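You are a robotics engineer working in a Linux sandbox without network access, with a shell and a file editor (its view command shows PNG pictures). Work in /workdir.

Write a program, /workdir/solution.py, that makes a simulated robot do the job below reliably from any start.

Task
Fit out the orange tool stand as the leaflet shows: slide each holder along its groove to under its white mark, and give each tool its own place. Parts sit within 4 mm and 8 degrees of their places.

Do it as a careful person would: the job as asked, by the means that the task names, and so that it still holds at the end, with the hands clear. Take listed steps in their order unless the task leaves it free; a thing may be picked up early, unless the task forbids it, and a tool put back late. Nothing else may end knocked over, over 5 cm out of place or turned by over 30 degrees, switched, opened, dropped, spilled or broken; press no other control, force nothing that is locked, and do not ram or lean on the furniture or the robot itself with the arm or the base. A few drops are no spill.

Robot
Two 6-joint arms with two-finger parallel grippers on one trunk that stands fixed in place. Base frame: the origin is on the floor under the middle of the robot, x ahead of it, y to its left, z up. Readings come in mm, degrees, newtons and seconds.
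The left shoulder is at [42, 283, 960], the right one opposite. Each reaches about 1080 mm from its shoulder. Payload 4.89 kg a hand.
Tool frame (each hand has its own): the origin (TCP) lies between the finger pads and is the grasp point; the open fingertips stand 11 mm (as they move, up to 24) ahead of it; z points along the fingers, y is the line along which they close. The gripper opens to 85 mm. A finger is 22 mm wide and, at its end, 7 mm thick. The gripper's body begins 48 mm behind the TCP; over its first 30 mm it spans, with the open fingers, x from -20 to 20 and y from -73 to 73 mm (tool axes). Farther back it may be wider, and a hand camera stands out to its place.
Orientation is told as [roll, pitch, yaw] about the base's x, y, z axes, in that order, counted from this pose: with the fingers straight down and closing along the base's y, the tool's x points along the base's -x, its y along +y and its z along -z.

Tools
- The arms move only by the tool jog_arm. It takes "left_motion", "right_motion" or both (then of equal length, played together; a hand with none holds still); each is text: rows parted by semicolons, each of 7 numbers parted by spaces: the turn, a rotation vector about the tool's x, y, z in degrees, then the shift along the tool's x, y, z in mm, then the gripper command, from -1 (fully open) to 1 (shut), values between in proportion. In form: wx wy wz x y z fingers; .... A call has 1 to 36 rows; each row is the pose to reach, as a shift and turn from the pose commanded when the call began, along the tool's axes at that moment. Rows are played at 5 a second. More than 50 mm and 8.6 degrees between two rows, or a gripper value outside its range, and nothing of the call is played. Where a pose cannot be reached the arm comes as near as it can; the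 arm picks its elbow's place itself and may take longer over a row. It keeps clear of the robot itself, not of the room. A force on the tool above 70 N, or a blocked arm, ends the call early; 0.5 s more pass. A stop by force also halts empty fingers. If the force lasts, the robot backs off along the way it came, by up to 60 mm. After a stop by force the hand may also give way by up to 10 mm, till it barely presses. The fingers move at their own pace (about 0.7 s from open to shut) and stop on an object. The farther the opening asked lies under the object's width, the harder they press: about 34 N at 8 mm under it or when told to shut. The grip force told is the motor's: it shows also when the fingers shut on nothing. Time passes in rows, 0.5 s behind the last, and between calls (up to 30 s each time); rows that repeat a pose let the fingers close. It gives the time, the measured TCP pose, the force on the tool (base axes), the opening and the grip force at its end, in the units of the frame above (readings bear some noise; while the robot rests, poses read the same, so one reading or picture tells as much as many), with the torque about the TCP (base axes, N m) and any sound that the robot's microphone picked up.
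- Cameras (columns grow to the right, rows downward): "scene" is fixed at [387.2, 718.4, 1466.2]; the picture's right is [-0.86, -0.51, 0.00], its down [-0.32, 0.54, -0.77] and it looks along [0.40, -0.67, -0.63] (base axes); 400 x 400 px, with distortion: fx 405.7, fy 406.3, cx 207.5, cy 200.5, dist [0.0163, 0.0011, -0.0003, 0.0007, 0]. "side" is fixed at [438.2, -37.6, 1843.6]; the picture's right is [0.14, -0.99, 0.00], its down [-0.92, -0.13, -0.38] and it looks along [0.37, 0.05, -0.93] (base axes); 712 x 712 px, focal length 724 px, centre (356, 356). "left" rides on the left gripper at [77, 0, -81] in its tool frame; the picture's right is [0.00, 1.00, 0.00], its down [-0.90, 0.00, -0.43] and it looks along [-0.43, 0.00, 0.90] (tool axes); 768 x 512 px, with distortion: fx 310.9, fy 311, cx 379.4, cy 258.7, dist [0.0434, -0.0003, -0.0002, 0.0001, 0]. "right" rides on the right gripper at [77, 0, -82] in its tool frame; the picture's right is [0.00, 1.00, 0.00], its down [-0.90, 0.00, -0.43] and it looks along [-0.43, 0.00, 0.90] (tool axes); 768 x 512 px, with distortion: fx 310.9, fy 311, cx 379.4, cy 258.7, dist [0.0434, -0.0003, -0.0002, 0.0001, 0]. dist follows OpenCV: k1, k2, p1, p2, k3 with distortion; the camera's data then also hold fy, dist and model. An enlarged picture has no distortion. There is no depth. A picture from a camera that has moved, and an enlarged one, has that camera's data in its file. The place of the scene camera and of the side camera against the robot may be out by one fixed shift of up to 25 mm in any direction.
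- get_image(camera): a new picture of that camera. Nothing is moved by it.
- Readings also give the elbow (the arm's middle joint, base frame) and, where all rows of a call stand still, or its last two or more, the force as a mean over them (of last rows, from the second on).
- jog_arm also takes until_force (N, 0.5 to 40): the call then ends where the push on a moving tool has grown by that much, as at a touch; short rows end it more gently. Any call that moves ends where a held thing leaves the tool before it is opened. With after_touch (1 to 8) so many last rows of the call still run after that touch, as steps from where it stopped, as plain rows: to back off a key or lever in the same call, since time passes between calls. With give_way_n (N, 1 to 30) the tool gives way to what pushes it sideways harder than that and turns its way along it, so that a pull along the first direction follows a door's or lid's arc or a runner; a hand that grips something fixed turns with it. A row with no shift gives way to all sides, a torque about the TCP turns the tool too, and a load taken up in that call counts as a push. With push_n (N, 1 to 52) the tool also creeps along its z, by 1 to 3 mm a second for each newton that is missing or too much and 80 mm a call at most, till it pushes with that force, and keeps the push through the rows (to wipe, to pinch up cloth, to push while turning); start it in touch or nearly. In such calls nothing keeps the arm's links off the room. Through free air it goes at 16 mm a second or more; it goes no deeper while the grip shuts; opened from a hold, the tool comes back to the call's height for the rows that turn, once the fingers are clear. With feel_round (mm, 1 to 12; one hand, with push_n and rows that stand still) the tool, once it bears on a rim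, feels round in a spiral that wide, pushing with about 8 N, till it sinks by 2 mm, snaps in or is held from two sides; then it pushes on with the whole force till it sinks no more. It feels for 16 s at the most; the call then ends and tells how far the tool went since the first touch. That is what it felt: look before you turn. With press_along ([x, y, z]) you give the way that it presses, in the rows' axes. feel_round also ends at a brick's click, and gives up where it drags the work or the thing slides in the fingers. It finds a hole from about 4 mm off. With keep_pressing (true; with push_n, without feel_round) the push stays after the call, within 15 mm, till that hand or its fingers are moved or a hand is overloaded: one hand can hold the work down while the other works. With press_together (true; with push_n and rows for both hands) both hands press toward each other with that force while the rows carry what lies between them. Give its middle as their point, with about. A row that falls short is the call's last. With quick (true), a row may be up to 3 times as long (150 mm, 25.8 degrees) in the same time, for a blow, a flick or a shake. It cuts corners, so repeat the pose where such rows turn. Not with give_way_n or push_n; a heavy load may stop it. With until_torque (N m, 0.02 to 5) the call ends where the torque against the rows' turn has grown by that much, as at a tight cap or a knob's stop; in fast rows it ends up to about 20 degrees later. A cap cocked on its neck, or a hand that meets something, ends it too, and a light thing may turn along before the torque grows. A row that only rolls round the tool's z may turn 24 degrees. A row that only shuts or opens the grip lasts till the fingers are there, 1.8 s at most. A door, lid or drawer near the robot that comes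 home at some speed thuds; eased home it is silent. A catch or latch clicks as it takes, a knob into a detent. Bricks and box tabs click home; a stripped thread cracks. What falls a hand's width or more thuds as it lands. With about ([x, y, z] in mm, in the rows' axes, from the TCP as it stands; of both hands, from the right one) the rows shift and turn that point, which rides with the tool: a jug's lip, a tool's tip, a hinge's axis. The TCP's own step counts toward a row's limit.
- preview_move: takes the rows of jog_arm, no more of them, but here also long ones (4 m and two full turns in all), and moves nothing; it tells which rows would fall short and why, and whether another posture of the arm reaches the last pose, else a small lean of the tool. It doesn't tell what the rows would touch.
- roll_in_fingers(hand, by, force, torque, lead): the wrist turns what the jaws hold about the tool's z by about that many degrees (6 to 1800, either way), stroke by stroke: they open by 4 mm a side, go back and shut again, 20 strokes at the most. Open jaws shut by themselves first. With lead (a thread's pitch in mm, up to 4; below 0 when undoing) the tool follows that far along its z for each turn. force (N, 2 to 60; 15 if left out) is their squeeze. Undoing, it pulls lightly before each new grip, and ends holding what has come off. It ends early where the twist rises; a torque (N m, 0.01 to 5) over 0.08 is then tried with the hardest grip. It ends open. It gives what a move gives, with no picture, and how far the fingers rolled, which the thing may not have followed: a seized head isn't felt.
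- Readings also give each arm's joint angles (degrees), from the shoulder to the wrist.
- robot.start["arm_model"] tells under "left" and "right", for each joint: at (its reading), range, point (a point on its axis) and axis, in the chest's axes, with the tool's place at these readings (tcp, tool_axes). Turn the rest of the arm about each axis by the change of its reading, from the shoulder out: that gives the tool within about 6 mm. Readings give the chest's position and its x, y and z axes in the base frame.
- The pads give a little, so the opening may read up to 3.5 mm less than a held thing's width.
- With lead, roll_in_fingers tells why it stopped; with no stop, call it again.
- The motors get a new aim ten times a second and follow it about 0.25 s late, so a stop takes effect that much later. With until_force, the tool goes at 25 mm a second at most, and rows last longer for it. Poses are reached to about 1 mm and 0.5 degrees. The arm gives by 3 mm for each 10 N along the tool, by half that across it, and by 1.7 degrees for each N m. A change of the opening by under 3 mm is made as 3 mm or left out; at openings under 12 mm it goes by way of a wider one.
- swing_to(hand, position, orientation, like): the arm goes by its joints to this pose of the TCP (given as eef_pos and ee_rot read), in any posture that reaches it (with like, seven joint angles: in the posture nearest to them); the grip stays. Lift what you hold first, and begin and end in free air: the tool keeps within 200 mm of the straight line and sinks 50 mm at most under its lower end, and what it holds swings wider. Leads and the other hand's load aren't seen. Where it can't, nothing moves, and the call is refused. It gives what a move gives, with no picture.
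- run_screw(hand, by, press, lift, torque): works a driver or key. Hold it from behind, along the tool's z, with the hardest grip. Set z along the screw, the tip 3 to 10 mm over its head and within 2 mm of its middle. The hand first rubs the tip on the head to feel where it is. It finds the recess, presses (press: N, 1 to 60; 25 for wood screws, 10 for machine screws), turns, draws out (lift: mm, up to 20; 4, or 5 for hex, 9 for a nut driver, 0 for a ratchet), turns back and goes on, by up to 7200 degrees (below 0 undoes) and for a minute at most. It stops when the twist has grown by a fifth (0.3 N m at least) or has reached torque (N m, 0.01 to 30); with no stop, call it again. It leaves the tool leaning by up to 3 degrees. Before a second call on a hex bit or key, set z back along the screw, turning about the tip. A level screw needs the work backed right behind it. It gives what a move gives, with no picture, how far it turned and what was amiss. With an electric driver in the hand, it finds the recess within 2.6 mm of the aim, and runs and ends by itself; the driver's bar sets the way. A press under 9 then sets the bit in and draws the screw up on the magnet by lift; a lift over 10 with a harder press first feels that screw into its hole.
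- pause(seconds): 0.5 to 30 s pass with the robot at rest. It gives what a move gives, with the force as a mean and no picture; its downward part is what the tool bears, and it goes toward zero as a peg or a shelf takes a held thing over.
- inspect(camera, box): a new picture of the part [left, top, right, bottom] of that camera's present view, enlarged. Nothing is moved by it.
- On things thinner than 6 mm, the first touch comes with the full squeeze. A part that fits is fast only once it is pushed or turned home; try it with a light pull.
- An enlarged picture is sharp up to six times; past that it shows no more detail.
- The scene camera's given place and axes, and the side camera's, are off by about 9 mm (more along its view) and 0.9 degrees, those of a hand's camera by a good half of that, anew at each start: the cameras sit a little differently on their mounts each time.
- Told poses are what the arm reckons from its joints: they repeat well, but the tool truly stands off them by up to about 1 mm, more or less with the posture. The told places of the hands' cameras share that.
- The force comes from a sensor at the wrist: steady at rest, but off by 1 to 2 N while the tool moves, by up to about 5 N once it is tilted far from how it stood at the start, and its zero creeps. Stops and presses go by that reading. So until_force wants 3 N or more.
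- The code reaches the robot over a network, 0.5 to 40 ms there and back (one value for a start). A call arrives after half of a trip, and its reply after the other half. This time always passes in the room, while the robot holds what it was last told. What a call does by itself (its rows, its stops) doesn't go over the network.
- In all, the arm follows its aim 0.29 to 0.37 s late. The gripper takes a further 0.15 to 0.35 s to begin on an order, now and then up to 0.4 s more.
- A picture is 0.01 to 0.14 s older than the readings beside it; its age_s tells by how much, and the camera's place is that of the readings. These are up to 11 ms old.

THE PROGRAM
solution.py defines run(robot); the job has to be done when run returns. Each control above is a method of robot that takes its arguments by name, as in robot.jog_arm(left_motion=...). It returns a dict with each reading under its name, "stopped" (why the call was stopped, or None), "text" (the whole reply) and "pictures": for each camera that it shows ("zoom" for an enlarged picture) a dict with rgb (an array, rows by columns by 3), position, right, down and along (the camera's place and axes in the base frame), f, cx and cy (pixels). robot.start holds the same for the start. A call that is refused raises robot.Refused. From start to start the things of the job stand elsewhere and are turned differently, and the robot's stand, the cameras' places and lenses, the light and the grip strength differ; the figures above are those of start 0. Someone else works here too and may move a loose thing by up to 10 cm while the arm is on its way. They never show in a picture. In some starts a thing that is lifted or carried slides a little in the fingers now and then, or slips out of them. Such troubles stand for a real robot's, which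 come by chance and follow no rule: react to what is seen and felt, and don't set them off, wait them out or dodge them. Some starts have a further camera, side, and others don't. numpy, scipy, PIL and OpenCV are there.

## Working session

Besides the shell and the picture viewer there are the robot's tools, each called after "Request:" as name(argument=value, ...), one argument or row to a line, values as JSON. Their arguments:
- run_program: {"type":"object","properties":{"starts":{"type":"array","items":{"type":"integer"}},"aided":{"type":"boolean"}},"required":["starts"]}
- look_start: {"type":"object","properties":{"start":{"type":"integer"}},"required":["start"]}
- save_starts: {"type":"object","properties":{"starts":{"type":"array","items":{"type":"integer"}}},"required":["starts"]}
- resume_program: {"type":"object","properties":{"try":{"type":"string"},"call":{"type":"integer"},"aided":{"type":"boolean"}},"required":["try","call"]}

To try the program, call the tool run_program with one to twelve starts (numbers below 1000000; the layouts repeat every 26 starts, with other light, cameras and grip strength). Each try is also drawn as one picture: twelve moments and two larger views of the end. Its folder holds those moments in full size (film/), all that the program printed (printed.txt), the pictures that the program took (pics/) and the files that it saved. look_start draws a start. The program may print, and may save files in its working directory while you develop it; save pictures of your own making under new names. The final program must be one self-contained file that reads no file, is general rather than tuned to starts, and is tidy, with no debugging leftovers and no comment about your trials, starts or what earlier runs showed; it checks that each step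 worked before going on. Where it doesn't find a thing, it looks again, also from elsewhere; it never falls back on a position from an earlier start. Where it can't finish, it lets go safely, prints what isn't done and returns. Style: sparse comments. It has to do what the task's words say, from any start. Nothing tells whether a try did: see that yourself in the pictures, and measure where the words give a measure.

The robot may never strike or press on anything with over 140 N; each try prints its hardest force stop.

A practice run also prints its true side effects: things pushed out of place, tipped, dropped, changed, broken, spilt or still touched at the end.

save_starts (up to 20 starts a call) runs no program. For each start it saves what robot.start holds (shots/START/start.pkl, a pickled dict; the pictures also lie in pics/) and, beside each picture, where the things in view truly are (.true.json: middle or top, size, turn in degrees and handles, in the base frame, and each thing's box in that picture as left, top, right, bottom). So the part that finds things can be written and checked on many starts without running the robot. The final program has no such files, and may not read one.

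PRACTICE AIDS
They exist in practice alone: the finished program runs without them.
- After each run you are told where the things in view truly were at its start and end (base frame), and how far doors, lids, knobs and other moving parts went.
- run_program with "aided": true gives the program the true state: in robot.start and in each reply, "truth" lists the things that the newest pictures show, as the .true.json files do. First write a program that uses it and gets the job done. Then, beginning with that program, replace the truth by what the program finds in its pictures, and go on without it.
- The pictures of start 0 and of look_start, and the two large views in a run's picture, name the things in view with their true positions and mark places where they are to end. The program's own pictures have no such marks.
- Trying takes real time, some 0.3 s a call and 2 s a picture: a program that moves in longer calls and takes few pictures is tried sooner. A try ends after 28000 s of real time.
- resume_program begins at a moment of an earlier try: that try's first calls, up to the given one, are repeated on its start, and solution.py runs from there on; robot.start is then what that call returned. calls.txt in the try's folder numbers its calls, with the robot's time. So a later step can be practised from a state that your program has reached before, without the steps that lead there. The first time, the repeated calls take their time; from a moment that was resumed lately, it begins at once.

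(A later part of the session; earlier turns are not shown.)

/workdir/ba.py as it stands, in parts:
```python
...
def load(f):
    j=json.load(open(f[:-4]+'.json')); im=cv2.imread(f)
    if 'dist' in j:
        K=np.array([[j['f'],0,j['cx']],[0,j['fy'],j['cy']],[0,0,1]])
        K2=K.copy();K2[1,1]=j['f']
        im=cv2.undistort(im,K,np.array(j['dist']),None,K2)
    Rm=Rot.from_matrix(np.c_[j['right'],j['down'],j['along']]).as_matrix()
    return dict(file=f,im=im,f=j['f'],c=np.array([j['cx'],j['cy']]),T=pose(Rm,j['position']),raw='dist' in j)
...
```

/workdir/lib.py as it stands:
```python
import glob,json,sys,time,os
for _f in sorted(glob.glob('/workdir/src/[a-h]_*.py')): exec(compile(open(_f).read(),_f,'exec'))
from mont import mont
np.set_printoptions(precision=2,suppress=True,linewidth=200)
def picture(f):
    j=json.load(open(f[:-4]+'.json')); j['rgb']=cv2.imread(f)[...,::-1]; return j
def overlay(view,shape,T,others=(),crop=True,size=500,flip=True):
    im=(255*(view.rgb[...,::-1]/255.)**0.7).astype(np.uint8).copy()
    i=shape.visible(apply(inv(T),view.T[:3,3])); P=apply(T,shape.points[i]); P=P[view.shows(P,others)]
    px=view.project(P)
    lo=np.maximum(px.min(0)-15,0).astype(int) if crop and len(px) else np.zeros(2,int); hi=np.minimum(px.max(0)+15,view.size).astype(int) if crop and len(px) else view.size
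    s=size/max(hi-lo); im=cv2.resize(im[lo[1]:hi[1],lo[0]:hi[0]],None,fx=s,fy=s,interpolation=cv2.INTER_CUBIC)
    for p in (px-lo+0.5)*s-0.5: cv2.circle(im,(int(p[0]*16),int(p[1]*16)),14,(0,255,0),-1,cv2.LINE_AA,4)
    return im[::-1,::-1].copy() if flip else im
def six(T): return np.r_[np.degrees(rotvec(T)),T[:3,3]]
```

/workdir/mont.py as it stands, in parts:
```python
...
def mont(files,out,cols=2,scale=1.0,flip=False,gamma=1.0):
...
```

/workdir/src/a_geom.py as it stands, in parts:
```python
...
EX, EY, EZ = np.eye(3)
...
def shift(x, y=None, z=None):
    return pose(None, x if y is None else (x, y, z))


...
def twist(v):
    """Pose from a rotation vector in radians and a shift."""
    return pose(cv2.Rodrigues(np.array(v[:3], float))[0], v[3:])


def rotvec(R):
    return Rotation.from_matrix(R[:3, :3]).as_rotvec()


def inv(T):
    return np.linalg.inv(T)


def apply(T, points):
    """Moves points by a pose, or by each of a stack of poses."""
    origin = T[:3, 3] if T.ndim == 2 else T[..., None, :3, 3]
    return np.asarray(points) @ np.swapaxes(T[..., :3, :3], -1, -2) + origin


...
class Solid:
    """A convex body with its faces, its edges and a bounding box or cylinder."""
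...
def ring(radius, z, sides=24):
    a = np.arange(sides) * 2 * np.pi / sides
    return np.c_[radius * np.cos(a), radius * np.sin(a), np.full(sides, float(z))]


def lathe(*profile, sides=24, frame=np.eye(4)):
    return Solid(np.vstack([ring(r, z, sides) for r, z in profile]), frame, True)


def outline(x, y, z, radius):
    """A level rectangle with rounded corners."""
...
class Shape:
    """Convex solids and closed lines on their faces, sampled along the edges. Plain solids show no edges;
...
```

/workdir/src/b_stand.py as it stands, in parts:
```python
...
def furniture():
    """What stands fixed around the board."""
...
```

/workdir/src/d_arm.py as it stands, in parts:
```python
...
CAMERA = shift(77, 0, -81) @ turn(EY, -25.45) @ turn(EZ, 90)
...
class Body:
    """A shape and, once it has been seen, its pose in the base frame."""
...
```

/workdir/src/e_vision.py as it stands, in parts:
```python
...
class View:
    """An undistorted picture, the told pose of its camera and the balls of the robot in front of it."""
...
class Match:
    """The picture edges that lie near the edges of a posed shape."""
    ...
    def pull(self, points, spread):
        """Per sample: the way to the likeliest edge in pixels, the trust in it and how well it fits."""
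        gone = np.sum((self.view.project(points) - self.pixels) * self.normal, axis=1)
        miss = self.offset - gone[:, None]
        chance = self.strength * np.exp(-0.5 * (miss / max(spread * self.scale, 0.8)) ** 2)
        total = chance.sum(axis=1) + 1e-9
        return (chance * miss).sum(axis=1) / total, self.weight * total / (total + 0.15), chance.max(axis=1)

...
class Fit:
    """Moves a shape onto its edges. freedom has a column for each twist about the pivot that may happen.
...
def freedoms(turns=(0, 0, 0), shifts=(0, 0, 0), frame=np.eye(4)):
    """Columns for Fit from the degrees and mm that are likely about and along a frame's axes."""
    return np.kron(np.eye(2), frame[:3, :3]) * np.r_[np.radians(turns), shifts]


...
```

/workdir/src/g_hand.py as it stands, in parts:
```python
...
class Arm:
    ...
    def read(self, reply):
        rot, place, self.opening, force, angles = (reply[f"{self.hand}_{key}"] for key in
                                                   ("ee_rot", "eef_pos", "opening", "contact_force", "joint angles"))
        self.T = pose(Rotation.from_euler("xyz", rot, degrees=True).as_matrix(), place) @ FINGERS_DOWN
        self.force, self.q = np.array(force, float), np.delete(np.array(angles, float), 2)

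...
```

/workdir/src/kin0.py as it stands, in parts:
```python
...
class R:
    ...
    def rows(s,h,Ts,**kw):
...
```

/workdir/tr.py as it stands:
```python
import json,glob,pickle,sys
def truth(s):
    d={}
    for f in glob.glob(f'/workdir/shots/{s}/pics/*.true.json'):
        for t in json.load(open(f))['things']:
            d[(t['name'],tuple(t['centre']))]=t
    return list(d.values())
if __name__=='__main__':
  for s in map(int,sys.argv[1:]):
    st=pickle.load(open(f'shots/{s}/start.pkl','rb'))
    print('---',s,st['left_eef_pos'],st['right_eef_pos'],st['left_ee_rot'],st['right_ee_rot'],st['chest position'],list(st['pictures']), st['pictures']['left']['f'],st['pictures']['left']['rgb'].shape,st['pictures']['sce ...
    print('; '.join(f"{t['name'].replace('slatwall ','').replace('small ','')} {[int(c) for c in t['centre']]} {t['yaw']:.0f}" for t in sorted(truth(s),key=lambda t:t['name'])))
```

Request:
run_program(
  starts=[0,1,2,3,4,5,6,8,9,10,11,12],
)

```text
start 0: the program ran to its end; ended at 52 s after 27 calls; force stops 0; side effects: none; picture: runs/010_start0/film.png
truly, at the start (base frame, mm): beech tool rack middle [761.0, 350.0, 766.0], turned -112.0 degrees; walnut centre rack middle [638.0, 399.0, 766.0], turned 64.0 degrees; slatwall peg middle [663.0, 14.0, 763.0], turned -104.0 degrees; slatwall peg middle [796.0, -136.0, 763.0], turned -85.0 degrees; black slatwall pocket middle [702.0, -225.0, 766.0], turned -130.0 degrees; red bradawl middle [812.0, -36.0, 751.0], turned -111.0 degrees; green scriber middle [733.0, 207.0, 751.0], turned -90.0 degrees; blue file middle [739.0, 140.0, 751.0], turned -95.0 degrees; silver cone centre middle [685.0, 251.0, 780.0], turned 176.0 degrees; black cup centre middle [904.0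, 299.0, 779.0], turned 125.0 degrees; gold ring centre middle [770.0, 451.0, 777.0], turned 123.0 degrees; small sanding disc middle [783.0, -365.0, 795.0], turned -90.0 degrees; yellow tape roll middle [656.0, -357.0, 752.0], turned 137.0 degrees; small cork block middle [842.0, -244.0, 754.0], turned 3.0 degrees
truly, at the end (base frame, mm): beech tool rack middle [761.0, 350.0, 766.0], turned -112.0 degrees; walnut centre rack middle [638.0, 399.0, 766.0], turned 64.0 degrees; slatwall peg middle [663.0, 14.0, 763.0], turned -104.0 degrees; slatwall peg middle [796.0, -136.0, 763.0], turned -85.0 degrees; black slatwall pocket middle [702.0, -225.0, 766.0], turned -130.0 degrees; red bradawl middle [812.0, -36.0, 751.0], turned -111.0 degrees; green scriber middle [733.0, 207.0, 751.0], turned -90.0 degrees; blue file middle [739.0, 140.0, 751.0], turned -95.0 degrees; silver cone centre middle [685.0, 251.0, 780.0], turned 176.0 degrees; black cup centre middle [904.0, 299.0, 779.0], turned 125.0 degrees; gold ring centre middle [770.0, 451.0, 777.0], turned 123.0 degrees; small sanding disc middle [783.0, -365.0, 795.0], turned -90.0 degrees; yellow tape roll middle [656.0, -357.0, 752.0], turned 137.0 degrees; small cork block middle [842.0, -244.0, 754.0], turned 3.0 degrees
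12 [  0.    -0.     0.09 877.86  -0.13 737.96] [-0.34 -0.26 -0.    1.8   4.14  2.29] [-0.27  0.43  0.12 -1.75 -0.67  9.51] 3.0575853950000003

start 1: the program ran to its end; ended at 53 s after 28 calls; force stops 0; side effects: none; picture: runs/010_start1/film.png
truly, at the start (base frame, mm): beech tool rack middle [875.0, 336.0, 766.0], turned -75.0 degrees; walnut centre rack middle [790.0, 277.0, 766.0], turned -89.0 degrees; slatwall peg middle [766.0, -31.0, 763.0], turned -71.0 degrees; slatwall peg middle [870.0, -57.0, 763.0], turned -96.0 degrees; black slatwall pocket middle [754.0, -200.0, 766.0], turned -117.0 degrees; red bradawl middle [911.0, 42.0, 751.0], turned -92.0 degrees; green scriber middle [820.0, 148.0, 751.0], turned -88.0 degrees; blue file middle [824.0, 94.0, 751.0], turned -90.0 degrees; silver cone centre middle [1070.0, 55.0, 780.0], turned 82.0 degrees; black cup centre middle [892.0, 440.0, 779.0], turned -153.0 degrees; gold ring centre middle [925.0, 200.0, 782.0], turned -38.0 degrees; small sanding disc middle [883.0, -365.0, 795.0], turned -90.0 degrees; yellow tape roll middle [767.0, -357.0, 752.0], turned 137.0 degrees; small cork block middle [977.0, -313.0, 754.0], turned -6.0 degrees
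truly, at the end (base frame, mm): beech tool rack middle [875.0, 336.0, 766.0], turned -75.0 degrees; walnut centre rack middle [790.0, 277.0, 766.0], turned -89.0 degrees; slatwall peg middle [766.0, -31.0, 763.0], turned -71.0 degrees; slatwall peg middle [870.0, -57.0, 763.0], turned -96.0 degrees; black slatwall pocket middle [754.0, -200.0, 766.0], turned -117.0 degrees; red bradawl middle [911.0, 42.0, 751.0], turned -92.0 degrees; green scriber middle [820.0, 148.0, 751.0], turned -88.0 degrees; blue file middle [824.0, 94.0, 751.0], turned -90.0 degrees; silver cone centre middle [1070.0, 55.0, 780.0], turned 82.0 degrees; black cup centre middle [892.0, 440.0, 779.0], turned -153.0 degrees; gold ring centre middle [925.0, 200.0, 782.0], turned -38.0 degrees; small sanding disc middle [883.0, -365.0, 795.0], turned -90.0 degrees; yellow tape roll middle [767.0, -357.0, 752.0], turned 137.0 degrees; small cork block middle [977.0, -313.0, 754.0], turned -6.0 degrees
12 [ -0.    -0.    -0.1  979.13  -0.82 738.64] [-0.54  0.09 -0.13  2.79  3.04 -8.14] [ 0.22 -0.36  0.14 -0.25  1.43 -0.22] 2.387945412

start 2: the program ran to its end; ended at 52 s after 27 calls; force stops 0; side effects: none; picture: runs/010_start2/film.png
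truly, at the start (base frame, mm): beech tool rack middle [757.0, 454.0, 766.0], turned -82.0 degrees; walnut centre rack middle [661.0, 457.0, 766.0], turned -79.0 degrees; slatwall peg middle [804.0, -25.0, 763.0], turned -77.0 degrees; slatwall peg middle [739.0, 63.0, 763.0], turned -71.0 degrees; black slatwall pocket middle [903.0, -182.0, 766.0], turned 162.0 degrees; red bradawl middle [703.0, 129.0, 751.0], turned -90.0 degrees; green scriber middle [722.0, 276.0, 751.0], turned -78.0 degrees; blue file middle [727.0, 193.0, 751.0], turned -97.0 degrees; silver cone centre middle [645.0, 341.0, 780.0], turned -92.0 degrees; black cup centre middle [836.0, 37.0, 779.0], turned 176.0 degrees; gold ring centre middle [912.0, 366.0, 777.0], turned 4.0 degrees; small sanding disc middle [783.0, -265.0, 795.0], turned -90.0 degrees; yellow tape roll middle [687.0, -226.0, 752.0], turned -31.0 degrees; small cork block middle [720.0, -105.0, 754.0], turned 14.0 degrees; walnut segment middle [660.0, 614.0, 751.0], turned -87.0 degrees
truly, at the end (base frame, mm): beech tool rack middle [757.0, 454.0, 766.0], turned -82.0 degrees; walnut centre rack middle [661.0, 457.0, 766.0], turned -79.0 degrees; slatwall peg middle [804.0, -25.0, 763.0], turned -77.0 degrees; slatwall peg middle [739.0, 63.0, 763.0], turned -71.0 degrees; black slatwall pocket middle [903.0, -182.0, 766.0], turned 162.0 degrees; red bradawl middle [703.0, 129.0, 751.0], turned -90.0 degrees; green scriber middle [722.0, 276.0, 751.0], turned -78.0 degrees; blue file middle [727.0, 193.0, 751.0], turned -97.0 degrees; silver cone centre middle [645.0, 341.0, 780.0], turned -92.0 degrees; black cup centre middle [836.0, 37.0, 779.0], turned 176.0 degrees; gold ring centre middle [912.0, 366.0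, 777.0], turned 4.0 degrees; small sanding disc middle [783.0, -265.0, 795.0], turned -90.0 degrees; yellow tape roll middle [687.0, -226.0, 752.0], turned -31.0 degrees; small cork block middle [720.0, -105.0, 754.0], turned 14.0 degrees; leaflet middle [1187.0, 100.0, 1003.0], turned -90.0 degrees
12 [ -0.    -0.    -0.07 878.11  99.4  737.06] [ 0.13 -0.21  0.11 -6.29  1.77  1.56] [-0.17  0.32 -0.01 -1.15 -0.85 -2.24] 2.830426654

start 3: the program ran to its end; ended at 58 s after 29 calls; force stops 0; side effects: none; picture: runs/010_start3/film.png
truly, at the start (base frame, mm): beech tool rack middle [813.0, 300.0, 766.0], turned 87.0 degrees; walnut centre rack middle [695.0, 327.0, 766.0], turned 76.0 degrees; slatwall peg middle [773.0, -46.0, 763.0], turned -94.0 degrees; slatwall peg middle [752.0, -164.0, 763.0], turned -74.0 degrees; black slatwall pocket middle [1024.0, -266.0, 766.0], turned 84.0 degrees; red bradawl middle [751.0, 37.0, 751.0], turned -84.0 degrees; green scriber middle [747.0, 189.0, 751.0], turned -74.0 degrees; blue file middle [801.0, 108.0, 751.0], turned -97.0 degrees; silver cone centre middle [907.0, 219.0, 780.0], turned -150.0 degrees; black cup centre middle [967.0, 370.0, 779.0], turned -164.0 degrees; gold ring centre middle [787.0, 437.0, 777.0], turned -73.0 degrees; small sanding disc middle [833.0, -365.0, 795.0], turned -90.0 degrees; yellow tape roll middle [710.0, -362.0, 752.0], turned 3.0 degrees; small cork block middle [826.0, -258.0, 754.0], turned 9.0 degrees
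truly, at the end (base frame, mm): beech tool rack middle [813.0, 300.0, 766.0], turned 87.0 degrees; walnut centre rack middle [695.0, 327.0, 766.0], turned 76.0 degrees; slatwall peg middle [773.0, -46.0, 763.0], turned -94.0 degrees; slatwall peg middle [752.0, -164.0, 763.0], turned -74.0 degrees; black slatwall pocket middle [1024.0, -266.0, 766.0], turned 84.0 degrees; red bradawl middle [751.0, 37.0, 751.0], turned -84.0 degrees; green scriber middle [747.0, 189.0, 751.0], turned -74.0 degrees; blue file middle [801.0, 108.0, 751.0], turned -97.0 degrees; silver cone centre middle [907.0, 219.0, 780.0], turned -150.0 degrees; black cup centre middle [967.0, 370.0, 779.0], turned -164.0 degrees; gold ring centre middle [787.0, 437.0, 777.0], turned -73.0 degrees; small sanding disc middle [833.0, -365.0, 795.0], turned -90.0 degrees; yellow tape roll middle [710.0, -362.0, 752.0], turned 3.0 degrees; small cork block middle [826.0, -258.0, 754.0], turned 9.0 degrees; leaflet middle [1237.0, -1.0, 1003.0], turned -90.0 degrees
12 [ -0.    -0.    -0.1  929.46  -1.37 739.51] [-0.32  0.06 -0.04 -4.52  2.18  6.84] [ 0.43 -0.27 -0.01 -0.87  2.35 -2.97] 2.622254538

start 4: the program ran to its end; ended at 47 s after 27 calls; force stops 0; side effects: none; picture: runs/010_start4/film.png
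truly, at the start (base frame, mm): beech tool rack middle [794.0, 439.0, 766.0], turned -78.0 degrees; walnut centre rack middle [710.0, 454.0, 766.0], turned -88.0 degrees; slatwall peg middle [839.0, 59.0, 763.0], turned -92.0 degrees; slatwall peg middle [714.0, 36.0, 763.0], turned -92.0 degrees; black slatwall pocket middle [1030.0, -186.0, 766.0], turned 85.0 degrees; red bradawl middle [758.0, 143.0, 751.0], turned -91.0 degrees; green scriber middle [817.0, 255.0, 751.0], turned -79.0 degrees; blue file middle [774.0, 194.0, 751.0], turned -90.0 degrees; silver cone centre middle [745.0, 321.0, 780.0], turned 21.0 degrees; black cup centre middle [823.0, 567.0, 779.0], turned -7.0 degrees; gold ring centre middle [1049.0, 399.0, 777.0], turned 167.0 degrees; small sanding disc middle [833.0, -265.0, 795.0], turned -90.0 degrees; yellow tape roll middle [723.0, -235.0, 752.0], turned -112.0 degrees; small cork block middle [863.0, -168.0, 754.0], turned -1.0 degrees
truly, at the end (base frame, mm): beech tool rack middle [794.0, 439.0, 766.0], turned -78.0 degrees; walnut centre rack middle [710.0, 454.0, 766.0], turned -88.0 degrees; slatwall peg middle [839.0, 59.0, 763.0], turned -92.0 degrees; slatwall peg middle [714.0, 36.0, 763.0], turned -92.0 degrees; black slatwall pocket middle [1030.0, -186.0, 766.0], turned 85.0 degrees; red bradawl middle [758.0, 143.0, 751.0], turned -91.0 degrees; green scriber middle [817.0, 255.0, 751.0], turned -79.0 degrees; blue file middle [774.0, 194.0, 751.0], turned -90.0 degrees; silver cone centre middle [745.0, 321.0, 780.0], turned 21.0 degrees; black cup centre middle [823.0, 567.0, 779.0], turned -7.0 degrees; gold ring centre middle [1049.0, 399.0, 777.0], turned 167.0 degrees; small sanding disc middle [833.0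, -265.0, 795.0], turned -90.0 degrees; yellow tape roll middle [723.0, -235.0, 752.0], turned -112.0 degrees; small cork block middle [863.0, -168.0, 754.0], turned -1.0 degrees
12 [ -0.    -0.    -0.04 929.79  99.79 738.08] [  0.09   0.29   0.15   2.83   1.68 -11.99] [ 0.31 -0.43  0.03 -0.19  1.85 11.4 ] 2.397051946

start 5: the program ran to its end; ended at 52 s after 27 calls; force stops 0; side effects: none; picture: runs/010_start5/film.png
truly, at the start (base frame, mm): beech tool rack middle [784.0, 411.0, 766.0], turned -83.0 degrees; walnut centre rack middle [987.0, 463.0, 766.0], turned 71.0 degrees; slatwall peg middle [839.0, -38.0, 763.0], turned -72.0 degrees; slatwall peg middle [739.0, -72.0, 763.0], turned -112.0 degrees; black slatwall pocket middle [940.0, -185.0, 766.0], turned 164.0 degrees; red bradawl middle [738.0, 143.0, 751.0], turned -85.0 degrees; green scriber middle [818.0, 274.0, 751.0], turned -72.0 degrees; blue file middle [760.0, 200.0, 751.0], turned -87.0 degrees; black cup centre middle [862.0, 600.0, 779.0], turned -64.0 degrees; gold ring centre middle [889.0, 172.0, 777.0], turned 68.0 degrees; small sanding disc middle [833.0, -265.0, 795.0], turned -90.0 degrees; yellow tape roll middle [906.0, -285.0, 752.0], turned 95.0 degrees; small cork block middle [754.0, -163.0, 754.0], turned -6.0 degrees
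truly, at the end (base frame, mm): beech tool rack middle [784.0, 411.0, 766.0], turned -83.0 degrees; walnut centre rack middle [987.0, 463.0, 766.0], turned 71.0 degrees; slatwall peg middle [839.0, -38.0, 763.0], turned -72.0 degrees; slatwall peg middle [739.0, -72.0, 763.0], turned -112.0 degrees; black slatwall pocket middle [940.0, -185.0, 766.0], turned 164.0 degrees; red bradawl middle [738.0, 143.0, 751.0], turned -85.0 degrees; green scriber middle [818.0, 274.0, 751.0], turned -72.0 degrees; blue file middle [760.0, 200.0, 751.0], turned -87.0 degrees; black cup centre middle [862.0, 600.0, 779.0], turned -64.0 degrees; gold ring centre middle [889.0, 172.0, 777.0], turned 68.0 degrees; small sanding disc middle [833.0, -265.0, 795.0], turned -90.0 degrees; yellow tape roll middle [906.0, -285.0, 752.0], turned 95.0 degrees; small cork block middle [754.0, -163.0, 754.0], turned -6.0 degrees; leaflet middle [1229.0, 96.0, 1003.0], turned -90.0 degrees
12 [ -0.    -0.01   0.16 928.54  99.09 737.62] [ 0.3   0.2  -0.32  0.23  6.29  9.86] [-0.06 -0.06  0.13 -3.73 -1.2   0.25] 2.524206972

start 6: the program ran to its end; ended at 56 s after 27 calls; force stops 0; side effects: none; picture: runs/010_start6/film.png
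truly, at the start (base frame, mm): beech tool rack middle [739.0, 344.0, 766.0], turned -86.0 degrees; walnut centre rack middle [704.0, 225.0, 766.0], turned 169.0 degrees; slatwall peg middle [787.0, -61.0, 763.0], turned -88.0 degrees; slatwall peg middle [669.0, -30.0, 763.0], turned -105.0 degrees; black slatwall pocket middle [661.0, -200.0, 766.0], turned 145.0 degrees; red bradawl middle [687.0, 36.0, 751.0], turned -87.0 degrees; green scriber middle [763.0, 152.0, 751.0], turned -91.0 degrees; blue file middle [739.0, 89.0, 751.0], turned -91.0 degrees; silver cone centre middle [952.0, 209.0, 780.0], turned 169.0 degrees; black cup centre middle [946.0, 374.0, 779.0], turned 170.0 degrees; gold ring centre middle [793.0, 451.0, 777.0], turned 103.0 degrees; small sanding disc middle [783.0, -365.0, 795.0], turned -90.0 degrees; yellow tape roll middle [894.0, -310.0, 752.0], turned -83.0 degrees; small cork block middle [732.0, -305.0, 754.0], turned -19.0 degrees
truly, at the end (base frame, mm): beech tool rack middle [739.0, 344.0, 766.0], turned -86.0 degrees; walnut centre rack middle [704.0, 225.0, 766.0], turned 169.0 degrees; slatwall peg middle [787.0, -61.0, 763.0], turned -88.0 degrees; slatwall peg middle [669.0, -30.0, 763.0], turned -105.0 degrees; black slatwall pocket middle [661.0, -200.0, 766.0], turned 145.0 degrees; red bradawl middle [687.0, 36.0, 751.0], turned -87.0 degrees; green scriber middle [763.0, 152.0, 751.0], turned -91.0 degrees; blue file middle [739.0, 89.0, 751.0], turned -91.0 degrees; silver cone centre middle [952.0, 209.0, 780.0], turned 169.0 degrees; black cup centre middle [946.0, 374.0, 779.0], turned 170.0 degrees; gold ring centre middle [793.0, 451.0, 777.0], turned 103.0 degrees; small sanding disc middle [783.0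, -365.0, 795.0], turned -90.0 degrees; yellow tape roll middle [894.0, -310.0, 752.0], turned -83.0 degrees; small cork block middle [732.0, -305.0, 754.0], turned -19.0 degrees
12 [ -0.    -0.    -0.14 879.02   0.45 737.58] [-0.12  0.43  0.16 -0.96  6.52  0.49] [ 0.2   0.08 -0.8   0.36 -2.79  0.15] 2.854921054

start 8: the program ran to its end; ended at 50 s after 27 calls; force stops 0; side effects: none; picture: runs/010_start8/film.png
truly, at the start (base frame, mm): beech tool rack middle [743.0, 252.0, 766.0], turned -72.0 degrees; walnut centre rack middle [625.0, 243.0, 766.0], turned 111.0 degrees; slatwall peg middle [684.0, -83.0, 763.0], turned -66.0 degrees; slatwall peg middle [664.0, -194.0, 763.0], turned -72.0 degrees; black slatwall pocket middle [834.0, -110.0, 766.0], turned 157.0 degrees; red bradawl middle [754.0, -17.0, 751.0], turned -87.0 degrees; green scriber middle [714.0, 112.0, 751.0], turned -73.0 degrees; blue file middle [744.0, 43.0, 751.0], turned -89.0 degrees; silver cone centre middle [692.0, 401.0, 780.0], turned -136.0 degrees; black cup centre middle [1069.0, 143.0, 779.0], turned 73.0 degrees; gold ring centre middle [967.0, 378.0, 777.0], turned -86.0 degrees; small sanding disc middle [783.0, -415.0, 795.0], turned -90.0 degrees; yellow tape roll middle [930.0, -375.0, 752.0], turned 168.0 degrees; small cork block middle [805.0, -323.0, 754.0], turned -25.0 degrees
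truly, at the end (base frame, mm): beech tool rack middle [743.0, 252.0, 766.0], turned -72.0 degrees; walnut centre rack middle [625.0, 243.0, 766.0], turned 111.0 degrees; slatwall peg middle [684.0, -83.0, 763.0], turned -66.0 degrees; slatwall peg middle [664.0, -194.0, 763.0], turned -72.0 degrees; black slatwall pocket middle [834.0, -110.0, 766.0], turned 157.0 degrees; red bradawl middle [754.0, -17.0, 751.0], turned -87.0 degrees; green scriber middle [714.0, 112.0, 751.0], turned -73.0 degrees; blue file middle [744.0, 43.0, 751.0], turned -89.0 degrees; silver cone centre middle [692.0, 401.0, 780.0], turned -136.0 degrees; black cup centre middle [1069.0, 143.0, 779.0], turned 73.0 degrees; gold ring centre middle [967.0, 378.0, 777.0], turned -86.0 degrees; small sanding disc middle [783.0, -415.0, 795.0], turned -90.0 degrees; yellow tape roll middle [930.0, -375.0, 752.0], turned 168.0 degrees; small cork block middle [805.0, -323.0, 754.0], turned -25.0 degrees; leaflet middle [1187.0, -50.0, 1003.0], turned -90.0 degrees
12 [ -0.    -0.     0.11 877.91 -50.82 737.94] [-0.73  0.5   0.19  2.4  -0.18  3.  ] [-0.16  0.54 -0.   -6.    3.52  8.11] 2.912796702

start 9: the program ran to its end; ended at 57 s after 30 calls; force stops 0; side effects: none; picture: runs/010_start9/film.png
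truly, at the start (base frame, mm): beech tool rack middle [756.0, 267.0, 766.0], turned 78.0 degrees; walnut centre rack middle [690.0, 393.0, 766.0], turned 166.0 degrees; slatwall peg middle [799.0, -20.0, 763.0], turned -109.0 degrees; slatwall peg middle [763.0, -128.0, 763.0], turned -113.0 degrees; black slatwall pocket middle [653.0, -225.0, 766.0], turned 163.0 degrees; red bradawl middle [713.0, 51.0, 751.0], turned -90.0 degrees; green scriber middle [703.0, 154.0, 751.0], turned -84.0 degrees; blue file middle [702.0, 99.0, 751.0], turned -91.0 degrees; silver cone centre middle [954.0, 86.0, 780.0], turned -6.0 degrees; black cup centre middle [689.0, 267.0, 779.0], turned -77.0 degrees; gold ring centre middle [953.0, 407.0, 777.0], turned 65.0 degrees; small sanding disc middle [783.0, -365.0, 795.0], turned -90.0 degrees; yellow tape roll middle [665.0, -360.0, 752.0], turned -43.0 degrees; small cork block middle [850.0, -296.0, 754.0], turned 28.0 degrees
truly, at the end (base frame, mm): beech tool rack middle [756.0, 267.0, 766.0], turned 78.0 degrees; walnut centre rack middle [690.0, 393.0, 766.0], turned 166.0 degrees; slatwall peg middle [799.0, -20.0, 763.0], turned -109.0 degrees; slatwall peg middle [763.0, -128.0, 763.0], turned -113.0 degrees; black slatwall pocket middle [653.0, -225.0, 766.0], turned 163.0 degrees; red bradawl middle [713.0, 51.0, 751.0], turned -90.0 degrees; green scriber middle [703.0, 154.0, 751.0], turned -84.0 degrees; blue file middle [702.0, 99.0, 751.0], turned -91.0 degrees; silver cone centre middle [954.0, 86.0, 780.0], turned -6.0 degrees; black cup centre middle [689.0, 267.0, 779.0], turned -77.0 degrees; gold ring centre middle [953.0, 407.0, 777.0], turned 65.0 degrees; small sanding disc middle [783.0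, -365.0, 795.0], turned -90.0 degrees; yellow tape roll middle [665.0, -360.0, 752.0], turned -43.0 degrees; small cork block middle [850.0, -296.0, 754.0], turned 28.0 degrees
12 [  0.    -0.    -0.18 878.84   0.   739.58] [-0.17 -0.14 -0.03 -3.84  0.36  1.94] [-0.21  0.26  0.2   1.07 -3.94  2.33] 2.507597643

start 10: the program ran to its end; ended at 56 s after 28 calls; force stops 0; side effects: none; picture: runs/010_start10/film.png
truly, at the start (base frame, mm): beech tool rack middle [712.0, 280.0, 766.0], turned 170.0 degrees; walnut centre rack middle [1022.0, 205.0, 766.0], turned -173.0 degrees; slatwall peg middle [760.0, -89.0, 763.0], turned -72.0 degrees; slatwall peg middle [666.0, -86.0, 763.0], turned -84.0 degrees; black slatwall pocket middle [686.0, -275.0, 766.0], turned -153.0 degrees; red bradawl middle [719.0, -11.0, 751.0], turned -93.0 degrees; green scriber middle [752.0, 96.0, 751.0], turned -90.0 degrees; blue file middle [724.0, 44.0, 751.0], turned -90.0 degrees; silver cone centre middle [744.0, 382.0, 780.0], turned -34.0 degrees; black cup centre middle [1041.0, 271.0, 779.0], turned 54.0 degrees; gold ring centre middle [779.0, 145.0, 782.0], turned -112.0 degrees; small sanding disc middle [783.0, -415.0, 795.0], turned -90.0 degrees; yellow tape roll middle [663.0, -376.0, 752.0], turned -97.0 degrees; small cork block middle [856.0, -315.0, 754.0], turned 4.0 degrees; walnut segment middle [660.0, 464.0, 751.0], turned -87.0 degrees; walnut segment middle [718.0, 464.0, 751.0], turned -91.0 degrees
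truly, at the end (base frame, mm): beech tool rack middle [712.0, 280.0, 766.0], turned 170.0 degrees; walnut centre rack middle [1022.0, 205.0, 766.0], turned -173.0 degrees; slatwall peg middle [760.0, -89.0, 763.0], turned -72.0 degrees; slatwall peg middle [666.0, -86.0, 763.0], turned -84.0 degrees; black slatwall pocket middle [686.0, -275.0, 766.0], turned -153.0 degrees; red bradawl middle [719.0, -11.0, 751.0], turned -93.0 degrees; green scriber middle [752.0, 96.0, 751.0], turned -90.0 degrees; blue file middle [724.0, 44.0, 751.0], turned -90.0 degrees; silver cone centre middle [744.0, 382.0, 780.0], turned -34.0 degrees; black cup centre middle [1041.0, 271.0, 779.0], turned 54.0 degrees; gold ring centre middle [779.0, 145.0, 782.0], turned -112.0 degrees; small sanding disc middle [783.0, -415.0, 795.0], turned -90.0 degrees; yellow tape roll middle [663.0, -376.0, 752.0], turned -97.0 degrees; small cork block middle [856.0, -315.0, 754.0], turned 4.0 degrees; leaflet middle [1184.0, -58.0, 1003.0], turned -90.0 degrees
12 [  0.    -0.     0.01 879.56 -50.32 739.91] [ 0.38  0.12  0.27  0.77  1.12 -3.66] [ 0.61  0.32 -0.1  -2.79  5.86 -4.51] 2.8254287639999998

start 11: the program ran to its end; ended at 54 s after 28 calls; force stops 0; side effects: none; picture: runs/010_start11/film.png
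truly, at the start (base frame, mm): beech tool rack middle [1050.0, 280.0, 766.0], turned 122.0 degrees; walnut centre rack middle [690.0, 352.0, 766.0], turned 38.0 degrees; slatwall peg middle [785.0, -173.0, 763.0], turned -82.0 degrees; slatwall peg middle [808.0, -109.0, 763.0], turned -104.0 degrees; black slatwall pocket middle [685.0, -229.0, 766.0], turned -19.0 degrees; red bradawl middle [686.0, -29.0, 751.0], turned -91.0 degrees; green scriber middle [715.0, 123.0, 751.0], turned -88.0 degrees; blue file middle [737.0, 52.0, 751.0], turned -77.0 degrees; silver cone centre middle [707.0, 221.0, 780.0], turned -141.0 degrees; black cup centre middle [627.0, 182.0, 779.0], turned 164.0 degrees; gold ring centre middle [854.0, 63.0, 777.0], turned 138.0 degrees; small sanding disc middle [783.0, -415.0, 795.0], turned -90.0 degrees; yellow tape roll middle [665.0, -384.0, 752.0], turned -53.0 degrees; small cork block middle [846.0, -341.0, 754.0], turned 15.0 degrees
truly, at the end (base frame, mm): beech tool rack middle [1050.0, 280.0, 766.0], turned 122.0 degrees; walnut centre rack middle [690.0, 352.0, 766.0], turned 38.0 degrees; slatwall peg middle [785.0, -173.0, 763.0], turned -82.0 degrees; slatwall peg middle [808.0, -109.0, 763.0], turned -104.0 degrees; black slatwall pocket middle [685.0, -229.0, 766.0], turned -19.0 degrees; red bradawl middle [686.0, -29.0, 751.0], turned -91.0 degrees; green scriber middle [715.0, 123.0, 751.0], turned -88.0 degrees; blue file middle [737.0, 52.0, 751.0], turned -77.0 degrees; silver cone centre middle [707.0, 221.0, 780.0], turned -141.0 degrees; black cup centre middle [627.0, 182.0, 779.0], turned 164.0 degrees; gold ring centre middle [854.0, 63.0, 777.0], turned 138.0 degrees; small sanding disc middle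 [783.0, -415.0, 795.0], turned -90.0 degrees; yellow tape roll middle [665.0, -384.0, 752.0], turned -53.0 degrees; small cork block middle [846.0, -341.0, 754.0], turned 15.0 degrees; leaflet middle [1178.0, -36.0, 1003.0], turned -90.0 degrees
12 [  0.    -0.     0.03 878.24 -48.08 738.84] [-0.11 -0.01  0.08  5.19  7.19 -4.94] [-0.19  0.05  0.43  0.69 -3.54 -8.26] 2.7723611420000003

start 12: the program ran to its end; ended at 49 s after 28 calls; force stops 0; side effects: none; picture: runs/010_start12/film.png
truly, at the start (base frame, mm): beech tool rack middle [804.0, 385.0, 766.0], turned -90.0 degrees; walnut centre rack middle [721.0, 417.0, 766.0], turned -75.0 degrees; slatwall peg middle [748.0, 5.0, 763.0], turned -93.0 degrees; slatwall peg middle [751.0, -122.0, 763.0], turned -77.0 degrees; black slatwall pocket middle [961.0, -243.0, 766.0], turned 121.0 degrees; red bradawl middle [814.0, 87.0, 751.0], turned -86.0 degrees; green scriber middle [769.0, 200.0, 751.0], turned -90.0 degrees; blue file middle [756.0, 142.0, 751.0], turned -89.0 degrees; silver cone centre middle [1047.0, 352.0, 780.0], turned 167.0 degrees; black cup centre middle [957.0, 370.0, 779.0], turned -72.0 degrees; gold ring centre middle [748.0, 256.0, 777.0], turned 177.0 degrees; small sanding disc middle [833.0, -315.0, 795.0], turned -90.0 degrees; yellow tape roll middle [740.0, -216.0, 752.0], turned -26.0 degrees; small cork block middle [857.0, -195.0, 754.0], turned -14.0 degrees
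truly, at the end (base frame, mm): beech tool rack middle [804.0, 385.0, 766.0], turned -90.0 degrees; walnut centre rack middle [721.0, 417.0, 766.0], turned -75.0 degrees; slatwall peg middle [748.0, 5.0, 763.0], turned -93.0 degrees; slatwall peg middle [751.0, -122.0, 763.0], turned -77.0 degrees; black slatwall pocket middle [961.0, -243.0, 766.0], turned 121.0 degrees; red bradawl middle [814.0, 87.0, 751.0], turned -86.0 degrees; green scriber middle [769.0, 200.0, 751.0], turned -90.0 degrees; blue file middle [756.0, 142.0, 751.0], turned -89.0 degrees; silver cone centre middle [1047.0, 352.0, 780.0], turned 167.0 degrees; black cup centre middle [957.0, 370.0, 779.0], turned -72.0 degrees; gold ring centre middle [748.0, 256.0, 777.0], turned 177.0 degrees; small sanding disc middle [833.0, -315.0, 795.0], turned -90.0 degrees; yellow tape roll middle [740.0, -216.0, 752.0], turned -26.0 degrees; small cork block middle [857.0, -195.0, 754.0], turned -14.0 degrees; leaflet middle [1237.0, 49.0, 1003.0], turned -90.0 degrees
12 [  0.    -0.    -0.12 927.08  47.76 740.  ] [-0.63  0.57 -0.04 -0.55 -4.53 -1.93] [ 0.01 -0.12  0.19  2.1  -0.53 -0.79] 2.617237549
```

```bash
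cd /workdir; tail -qn1 runs/010*/calls.txt | tr '\n' ';'; python3 mont.py 010_start5 $(ls runs/010_start5/pics | grep zoom.png | cut -c1-3) -f -g 0.7 -s 0.5 -c 3
```

```text
27 51.6 s inspect;28 53.4 s inspect;28 56.1 s inspect;28 54.1 s inspect;28 48.9 s inspect;27 51.6 s inspect;29 57.5 s inspect;27 47.4 s inspect;27 52.3 s inspect;27 55.8 s inspect;27 50.4 s inspect;30 56.6 s inspect;
```

View /tmp/m.png

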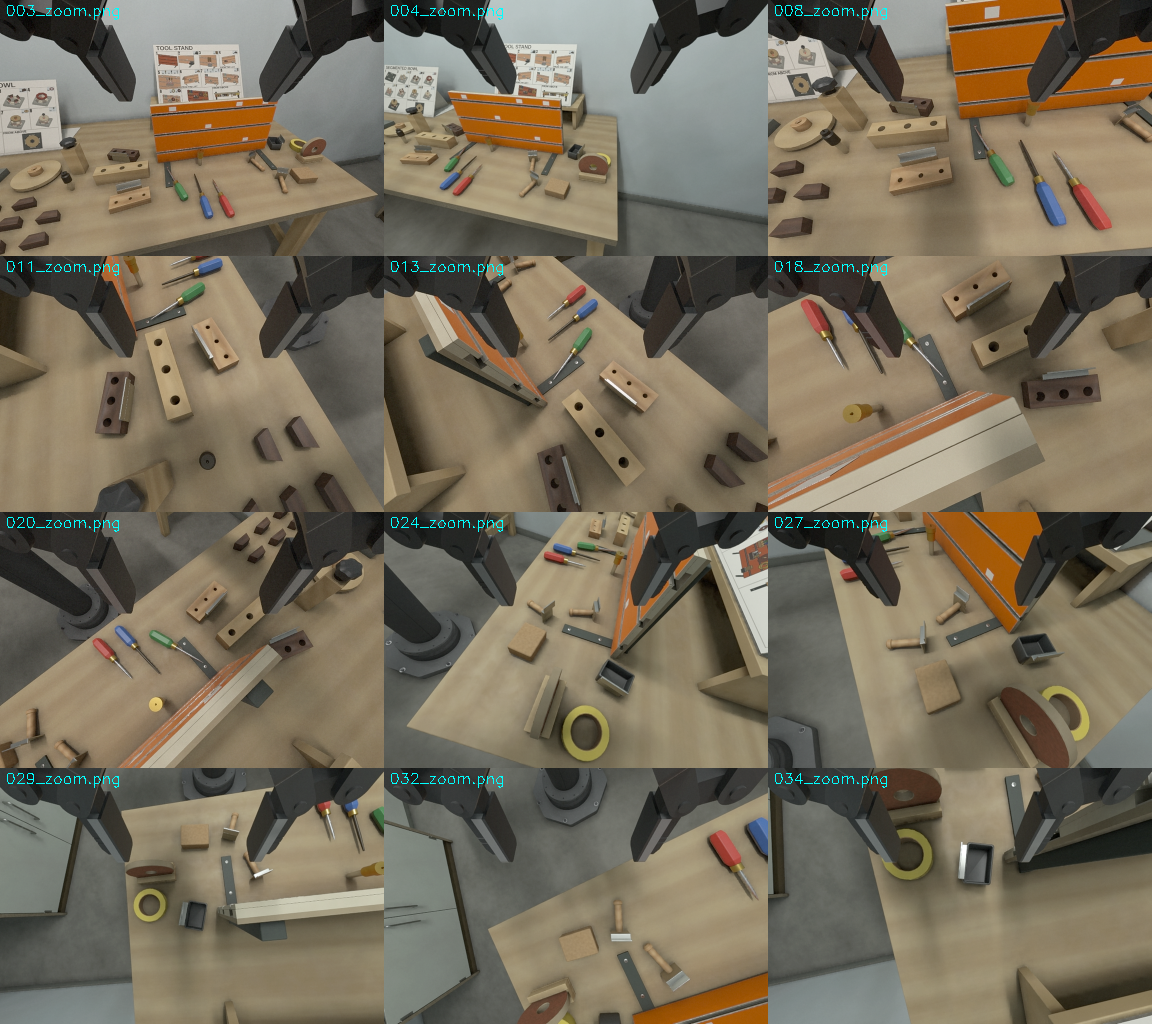

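Request:
save_starts(
  starts=[31,57,83],
)

```text
shots/31: start.pkl, pics/000_scene.true.json, pics/000_right.true.json, pics/000_left.true.json, pics/000_side.true.json
shots/57: start.pkl, pics/000_scene.true.json, pics/000_right.true.json, pics/000_left.true.json, pics/000_side.true.json
shots/83: start.pkl, pics/000_scene.true.json, pics/000_right.true.json, pics/000_left.true.json, pics/000_side.true.json
```

```bash
cd /workdir && for s in 31 57 83; do python3 tr.py $s | grep -o 'silver[^;]*'; done
cat >> lib.py <<'E'
import pickle,tr
def survey(run):
    d=pickle.load(open(glob.glob(f'/workdir/runs/{run}/survey.pkl')[0],'rb')); M=d['mounts']; V=[]
    for v in d['views']:
        T=v['told']; V.append(View(dict(rgb=cv2.imdecode(v['png'],1),f=v['f'],cx=v['c'][0],cy=v['c'][1],right=T[:3,0],down=T[:3,1],along=T[:3,2],position=T[:3,3]),M[v['hand']],v['balls']))
    return V,M,d['board']
def truth(s):
    d={}
    for k in (s%26,s%26+26,s%26+52,s%26+78):
        for t in tr.truth(k): d[(t['name'],tuple(t['centre']))]=t
    return list(d.values())
def true_stand(s):
    c=[t for t in truth(s) if 'disc' in t['name']][0]['centre']; return shift(c[0]+95,c[1]+365,740)
STARTS=[0,1,2,3,4,5,6,8,9,10,11,12]
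E
cat > /tmp/t.py <<'E'
exec(open('/workdir/lib.py').read())
F=furniture(); tape=Shape([lathe((38,0),(38,24))],[(ring(25,24),EZ)])
R=[]
for s in STARTS:
    V,M,B=survey(f'010_start{s}'); board=Body('b',F['board'],B); row=list(B[:3,3]-true_stand(s)[:3,3])
    for n in 'feet','block','disc stand':
        f=Fit(V[2:],F[n],B,freedoms((0,0,0),(3,3,3)),[board],spreads=(2,1,.5)); row+=list(f.T[:3,3]-B[:3,3])
    c=[t for t in truth(s) if 'tape' in t['name']][0]['centre']
    f=Fit(V[2:],tape,shift(c[0],c[1],B[2,3]),freedoms((0,0,0),(3,3,3)),[board],spreads=(2,1,.5)); row+=[f.T[2,3]-B[2,3]]
    R.append(row); print(s,np.round(row,1))
print(np.mean(R,0)); print(np.std(R,0))
E
python3 /tmp/t.py
```

```text
0 [-0.1 -0.1 -2.   0.2 -0.6  0.2  0.8 -0.6  0.8 -0.7 -1.5  0.4  0.9]
1 [ 1.1 -0.8 -1.4 -0.2  0.7 -1.3 -2.5  0.2  1.3 -0.2 -4.7 -0.9 -0.4]
2 [ 0.1 -0.6 -2.9  0.5  0.3 -0.2  1.9  1.8 -0.1 -1.6 -1.3  1.1  1.2]
3 [ 1.5 -1.4 -0.5 -0.1  1.  -2.4 -0.9  1.8  1.7 -2.5  1.6  3.3 -0.8]
4 [ 1.8 -0.2 -1.9 -0.5 -0.5 -0.3  1.  -0.9  0.   0.4 -3.3 -2.8 -0.1]
5 [ 0.5 -0.9 -2.4  1.1  0.3 -0.9  1.7  1.9 -0.6 -0.6 -1.9  0.6  0.8]
6 [ 1.   0.5 -2.4  0.8 -0.1  0.2 -0.4 -0.8  1.7 -0.3 -5.1  0.3 -0. ]
8 [-0.1 -0.8 -2.1 -0.  -0.1  0.2  0.8 -0.5  0.2 -0.3 -5.   0.3  0.3]
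9 [ 0.8  0.  -0.4  0.2 -0.3  0.6 -1.3 -2.   3.5 -0.4  1.8 -0.2  0.1]
10 [ 1.6 -0.3 -0.1 -0.   0.4  0.6 -1.1 -1.4  4.2 -2.  -0.8  4.3  3.6]
11 [ 0.2  1.9 -1.2 -0.2  0.1  0.5  1.  -0.8  1.4  0.1 -4.9  0.8  0.7]
12 [-0.9 -2.2 -0.   0.6  2.2  2.3  0.6  0.1  1.5 -0.1 -1.5  2.3 -0.5]
[ 0.63 -0.42 -1.44  0.2   0.28 -0.03  0.14 -0.09  1.3  -0.69 -2.21  0.79  0.48]
[0.78 0.97 0.96 0.44 0.72 1.12 1.29 1.26 1.35 0.83 2.34 1.78 1.09]
```

```bash
cd /workdir && cat > /tmp/cal.py <<'E'
exec(open('/workdir/lib.py').read())
F=furniture()
def padshape(p):
    yi,yo,a,z0,z1,r=p
    face=outline((-a,a),(z0,z1),0,r)
    S=Shape([Solid(np.vstack([face[:,[0,2,1]]+(0,side*y,0) for y in (yi,yo)])) for side in (-1,1)],spacing=1.5)
    S.sharp[:]=False
    return S
def bare(v):
    import copy; w=copy.copy(v); w.balls=np.zeros((0,4)); return w
def cal(V,M,B,extra=(),pad=None,fixed=False,sw=(0.08,0.5),padsw=(0.3,0.3),verbose=False):
    board=Body('b',F['board'],B)
    for spreads in (2,1,.5),:
        fits=[]
        for v in V:
            for n in ('board',)+tuple(extra):
                f=Fit([v],F[n],board.T,freedoms((1,1,1),(5,5,5)),[board] if n!='board' else [],spreads=spreads)
                if f.seen>(120 if n=='board' else 40) and f.agreement>0.45: fits.append((v,inv(v.T),f,None,sw))
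            if pad is not None:
                T0=v.told@inv(CAMERA); f=Fit([bare(v)],pad,T0,freedoms((.3,.3,.3),(2,2,2)),spreads=(1.5,.7,.3))
                if f.agreement>0.3: fits.append((v,inv(v.T),f,T0,padsw))
        roots=[np.linalg.cholesky(np.linalg.inv(np.linalg.inv(f.information+1e-6*np.eye(6))+np.diag(np.r_[np.radians([s[0]]*3),[s[1]]*3]**2))).T for _,_,f,_,s in fits]
        def settle(x):
            for k,m in enumerate(M): m[:]=twist(x[6*k:6*k+6])
            board.T=twist(x[12:])
        def misses(x):
            settle(x); rows=[x[:12]/np.tile(np.r_[np.radians([.5]*3),[5.]*3],2),x[12:14]/2e-4]
            if fixed: rows.append((x[14:]-np.r_[0,B[:3,3]])/[1e-4,.05,.05,.05])
            for (v,back,f,T0,_),root in zip(fits,roots):
                T=board.T if T0 is None else T0; seen=v.T@back@f.T
                rows.append(root@np.r_[rotvec(seen@inv(T)),apply(seen,f.pivot)-apply(T,f.pivot)])
            return np.concatenate(rows)
        x=np.concatenate([np.r_[rotvec(T),T[:3,3]] for T in (*M,board.T)])
        r=least_squares(misses,x,loss='soft_l1',f_scale=2,x_scale=np.tile([.003]*3+[1]*3,3)); settle(r.x)
    return board.T,np.sqrt(np.mean(r.fun**2)),len(fits)
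E
cat > /tmp/t.py <<'E'
exec(open('/tmp/cal.py').read())
D=[]
for s in STARTS:
    V,M,B=survey(f'010_start{s}')
    B1,r1,n=cal(V,M,B,('feet',)); 
    B2,r2,n=cal(V,M,true_stand(s),('feet',),fixed=True)
    print(s,B[:3,3]-B2[:3,3],B1[:3,3]-B2[:3,3],round(r1,2),round(r2,2),n)
    D+=[bare(v) for v in (V[2],V[4],V[7],V[9])]
p=np.array([42.5,49.5,11,-26.5,10.5,2.0])
for sp in 1.5,1,.7,.5,.4,.3,.3:
    S=padshape(p); dC=np.array([(padshape(p+d).corners-S.corners)/0.01 for d in 0.01*np.eye(6)])
    dC=dC[:,S.ends[0]]*(1-S.share)+dC[:,S.ends[1]]*S.share
    H=np.eye(6)*.1; g=np.zeros(6); sh=[]
    for v in D:
        T0=v.told@inv(CAMERA); f=Fit([v],S,T0,freedoms((.1,.1,.1),(1,1,1)),spreads=(1.5,sp)); sh.append((inv(T0)@f.T)[:3,3])
        m=Match(v,S,f.T,(),2.5*sp); P=apply(f.T,m.points); miss,tr_,_=m.pull(P,sp)
        loc=apply(inv(v.T),P); sl=np.c_[m.normal,-np.sum(m.normal*loc[:,:2],1)/loc[:,2]]*(v.f/loc[:,2:])@v.T[:3,:3].T
        J=np.einsum('aij,ij->ia',dC[:,m.index]@T0[:3,:3].T,sl); K=sl@T0[:3,:3]; W=tr_/2
        A=K.T@(K*W[:,None])+np.eye(3)/1.0; b=K.T@(W*miss)-sh[-1]; C=J.T@(K*W[:,None])
        H+=J.T@(J*W[:,None])-C@np.linalg.solve(A,C.T); g+=J.T@(W*miss)-C@np.linalg.solve(A,b)
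    p=p+np.linalg.solve(H,g); print(p,np.mean(sh,0),np.std(sh,0),f.agreement)
mont([overlay(v,S,Fit([v],S,v.told@inv(CAMERA),freedoms((.1,.1,.1),(1,1,1)),spreads=(1.5,.5)).T,size=1000) for v in D[:3]],'/tmp/m.png',1)
E
python3 /tmp/t.py
```

```text
0 [-0.1  -0.11 -2.01] [ 0.02 -0.23 -2.51] 1.0 1.14 20
1 [ 1.11 -0.8  -1.35] [ 1.04 -0.41 -1.92] 0.92 0.99 16
2 [ 0.09 -0.6  -2.94] [ 0.67  0.08 -1.64] 1.87 1.87 13
3 [ 1.45 -1.37 -0.48] [ 0.62 -0.31 -1.78] 0.97 1.21 15
4 [ 1.76 -0.17 -1.92] [ 1.5  -0.56 -1.8 ] 1.01 1.17 17
5 [ 0.53 -0.91 -2.38] [ 1.24  0.04 -2.09] 1.14 1.15 18
6 [ 0.97  0.45 -2.41] [ 1.41  0.15 -1.56] 0.89 1.2 18
8 [-0.05 -0.75 -2.03] [ 0.07 -0.67 -2.4 ] 0.94 1.18 19
9 [ 0.83  0.03 -0.42] [ 0.42 -0.36 -0.58] 0.8 0.83 18
10 [ 1.56 -0.3  -0.08] [ 0.18 -0.38 -1.49] 1.04 1.11 14
11 [ 0.26  1.89 -1.15] [-0.75  1.18 -0.26] 1.34 1.52 19
12 [-0.92 -2.19  0.01] [-0.05 -1.24 -0.34] 1.05 1.18 19
[ 42.68  49.04  11.4  -27.86   9.19   2.9 ] [-0.13  0.23 -0.97] [0.57 0.64 0.89] 0.6936528125988621
[ 42.68  49.08  11.19 -27.85   9.04   2.57] [ 0.02  0.21 -0.04] [0.58 0.63 0.86] 0.7327781408090316
[ 42.62  49.26  10.94 -27.68   8.98   2.17] [0.1  0.19 0.  ] [0.58 0.62 0.85] 0.7625519417751105
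[ 42.57  49.46  10.73 -27.51   8.98   1.87] [0.12 0.18 0.01] [0.59 0.61 0.84] 0.7665056824826201
[ 42.52  49.62  10.55 -27.31   9.     1.8 ] [0.08 0.18 0.06] [0.58 0.61 0.84] 0.7697861115695273
[ 42.47  49.79  10.38 -27.13   8.99   1.84] [0.06 0.18 0.04] [0.58 0.61 0.77] 0.7866152492454378
[ 42.43  49.86  10.3  -27.08   8.95   1.9 ] [ 0.02  0.18 -0.01] [0.58 0.61 0.73] 0.8022206050742348
```

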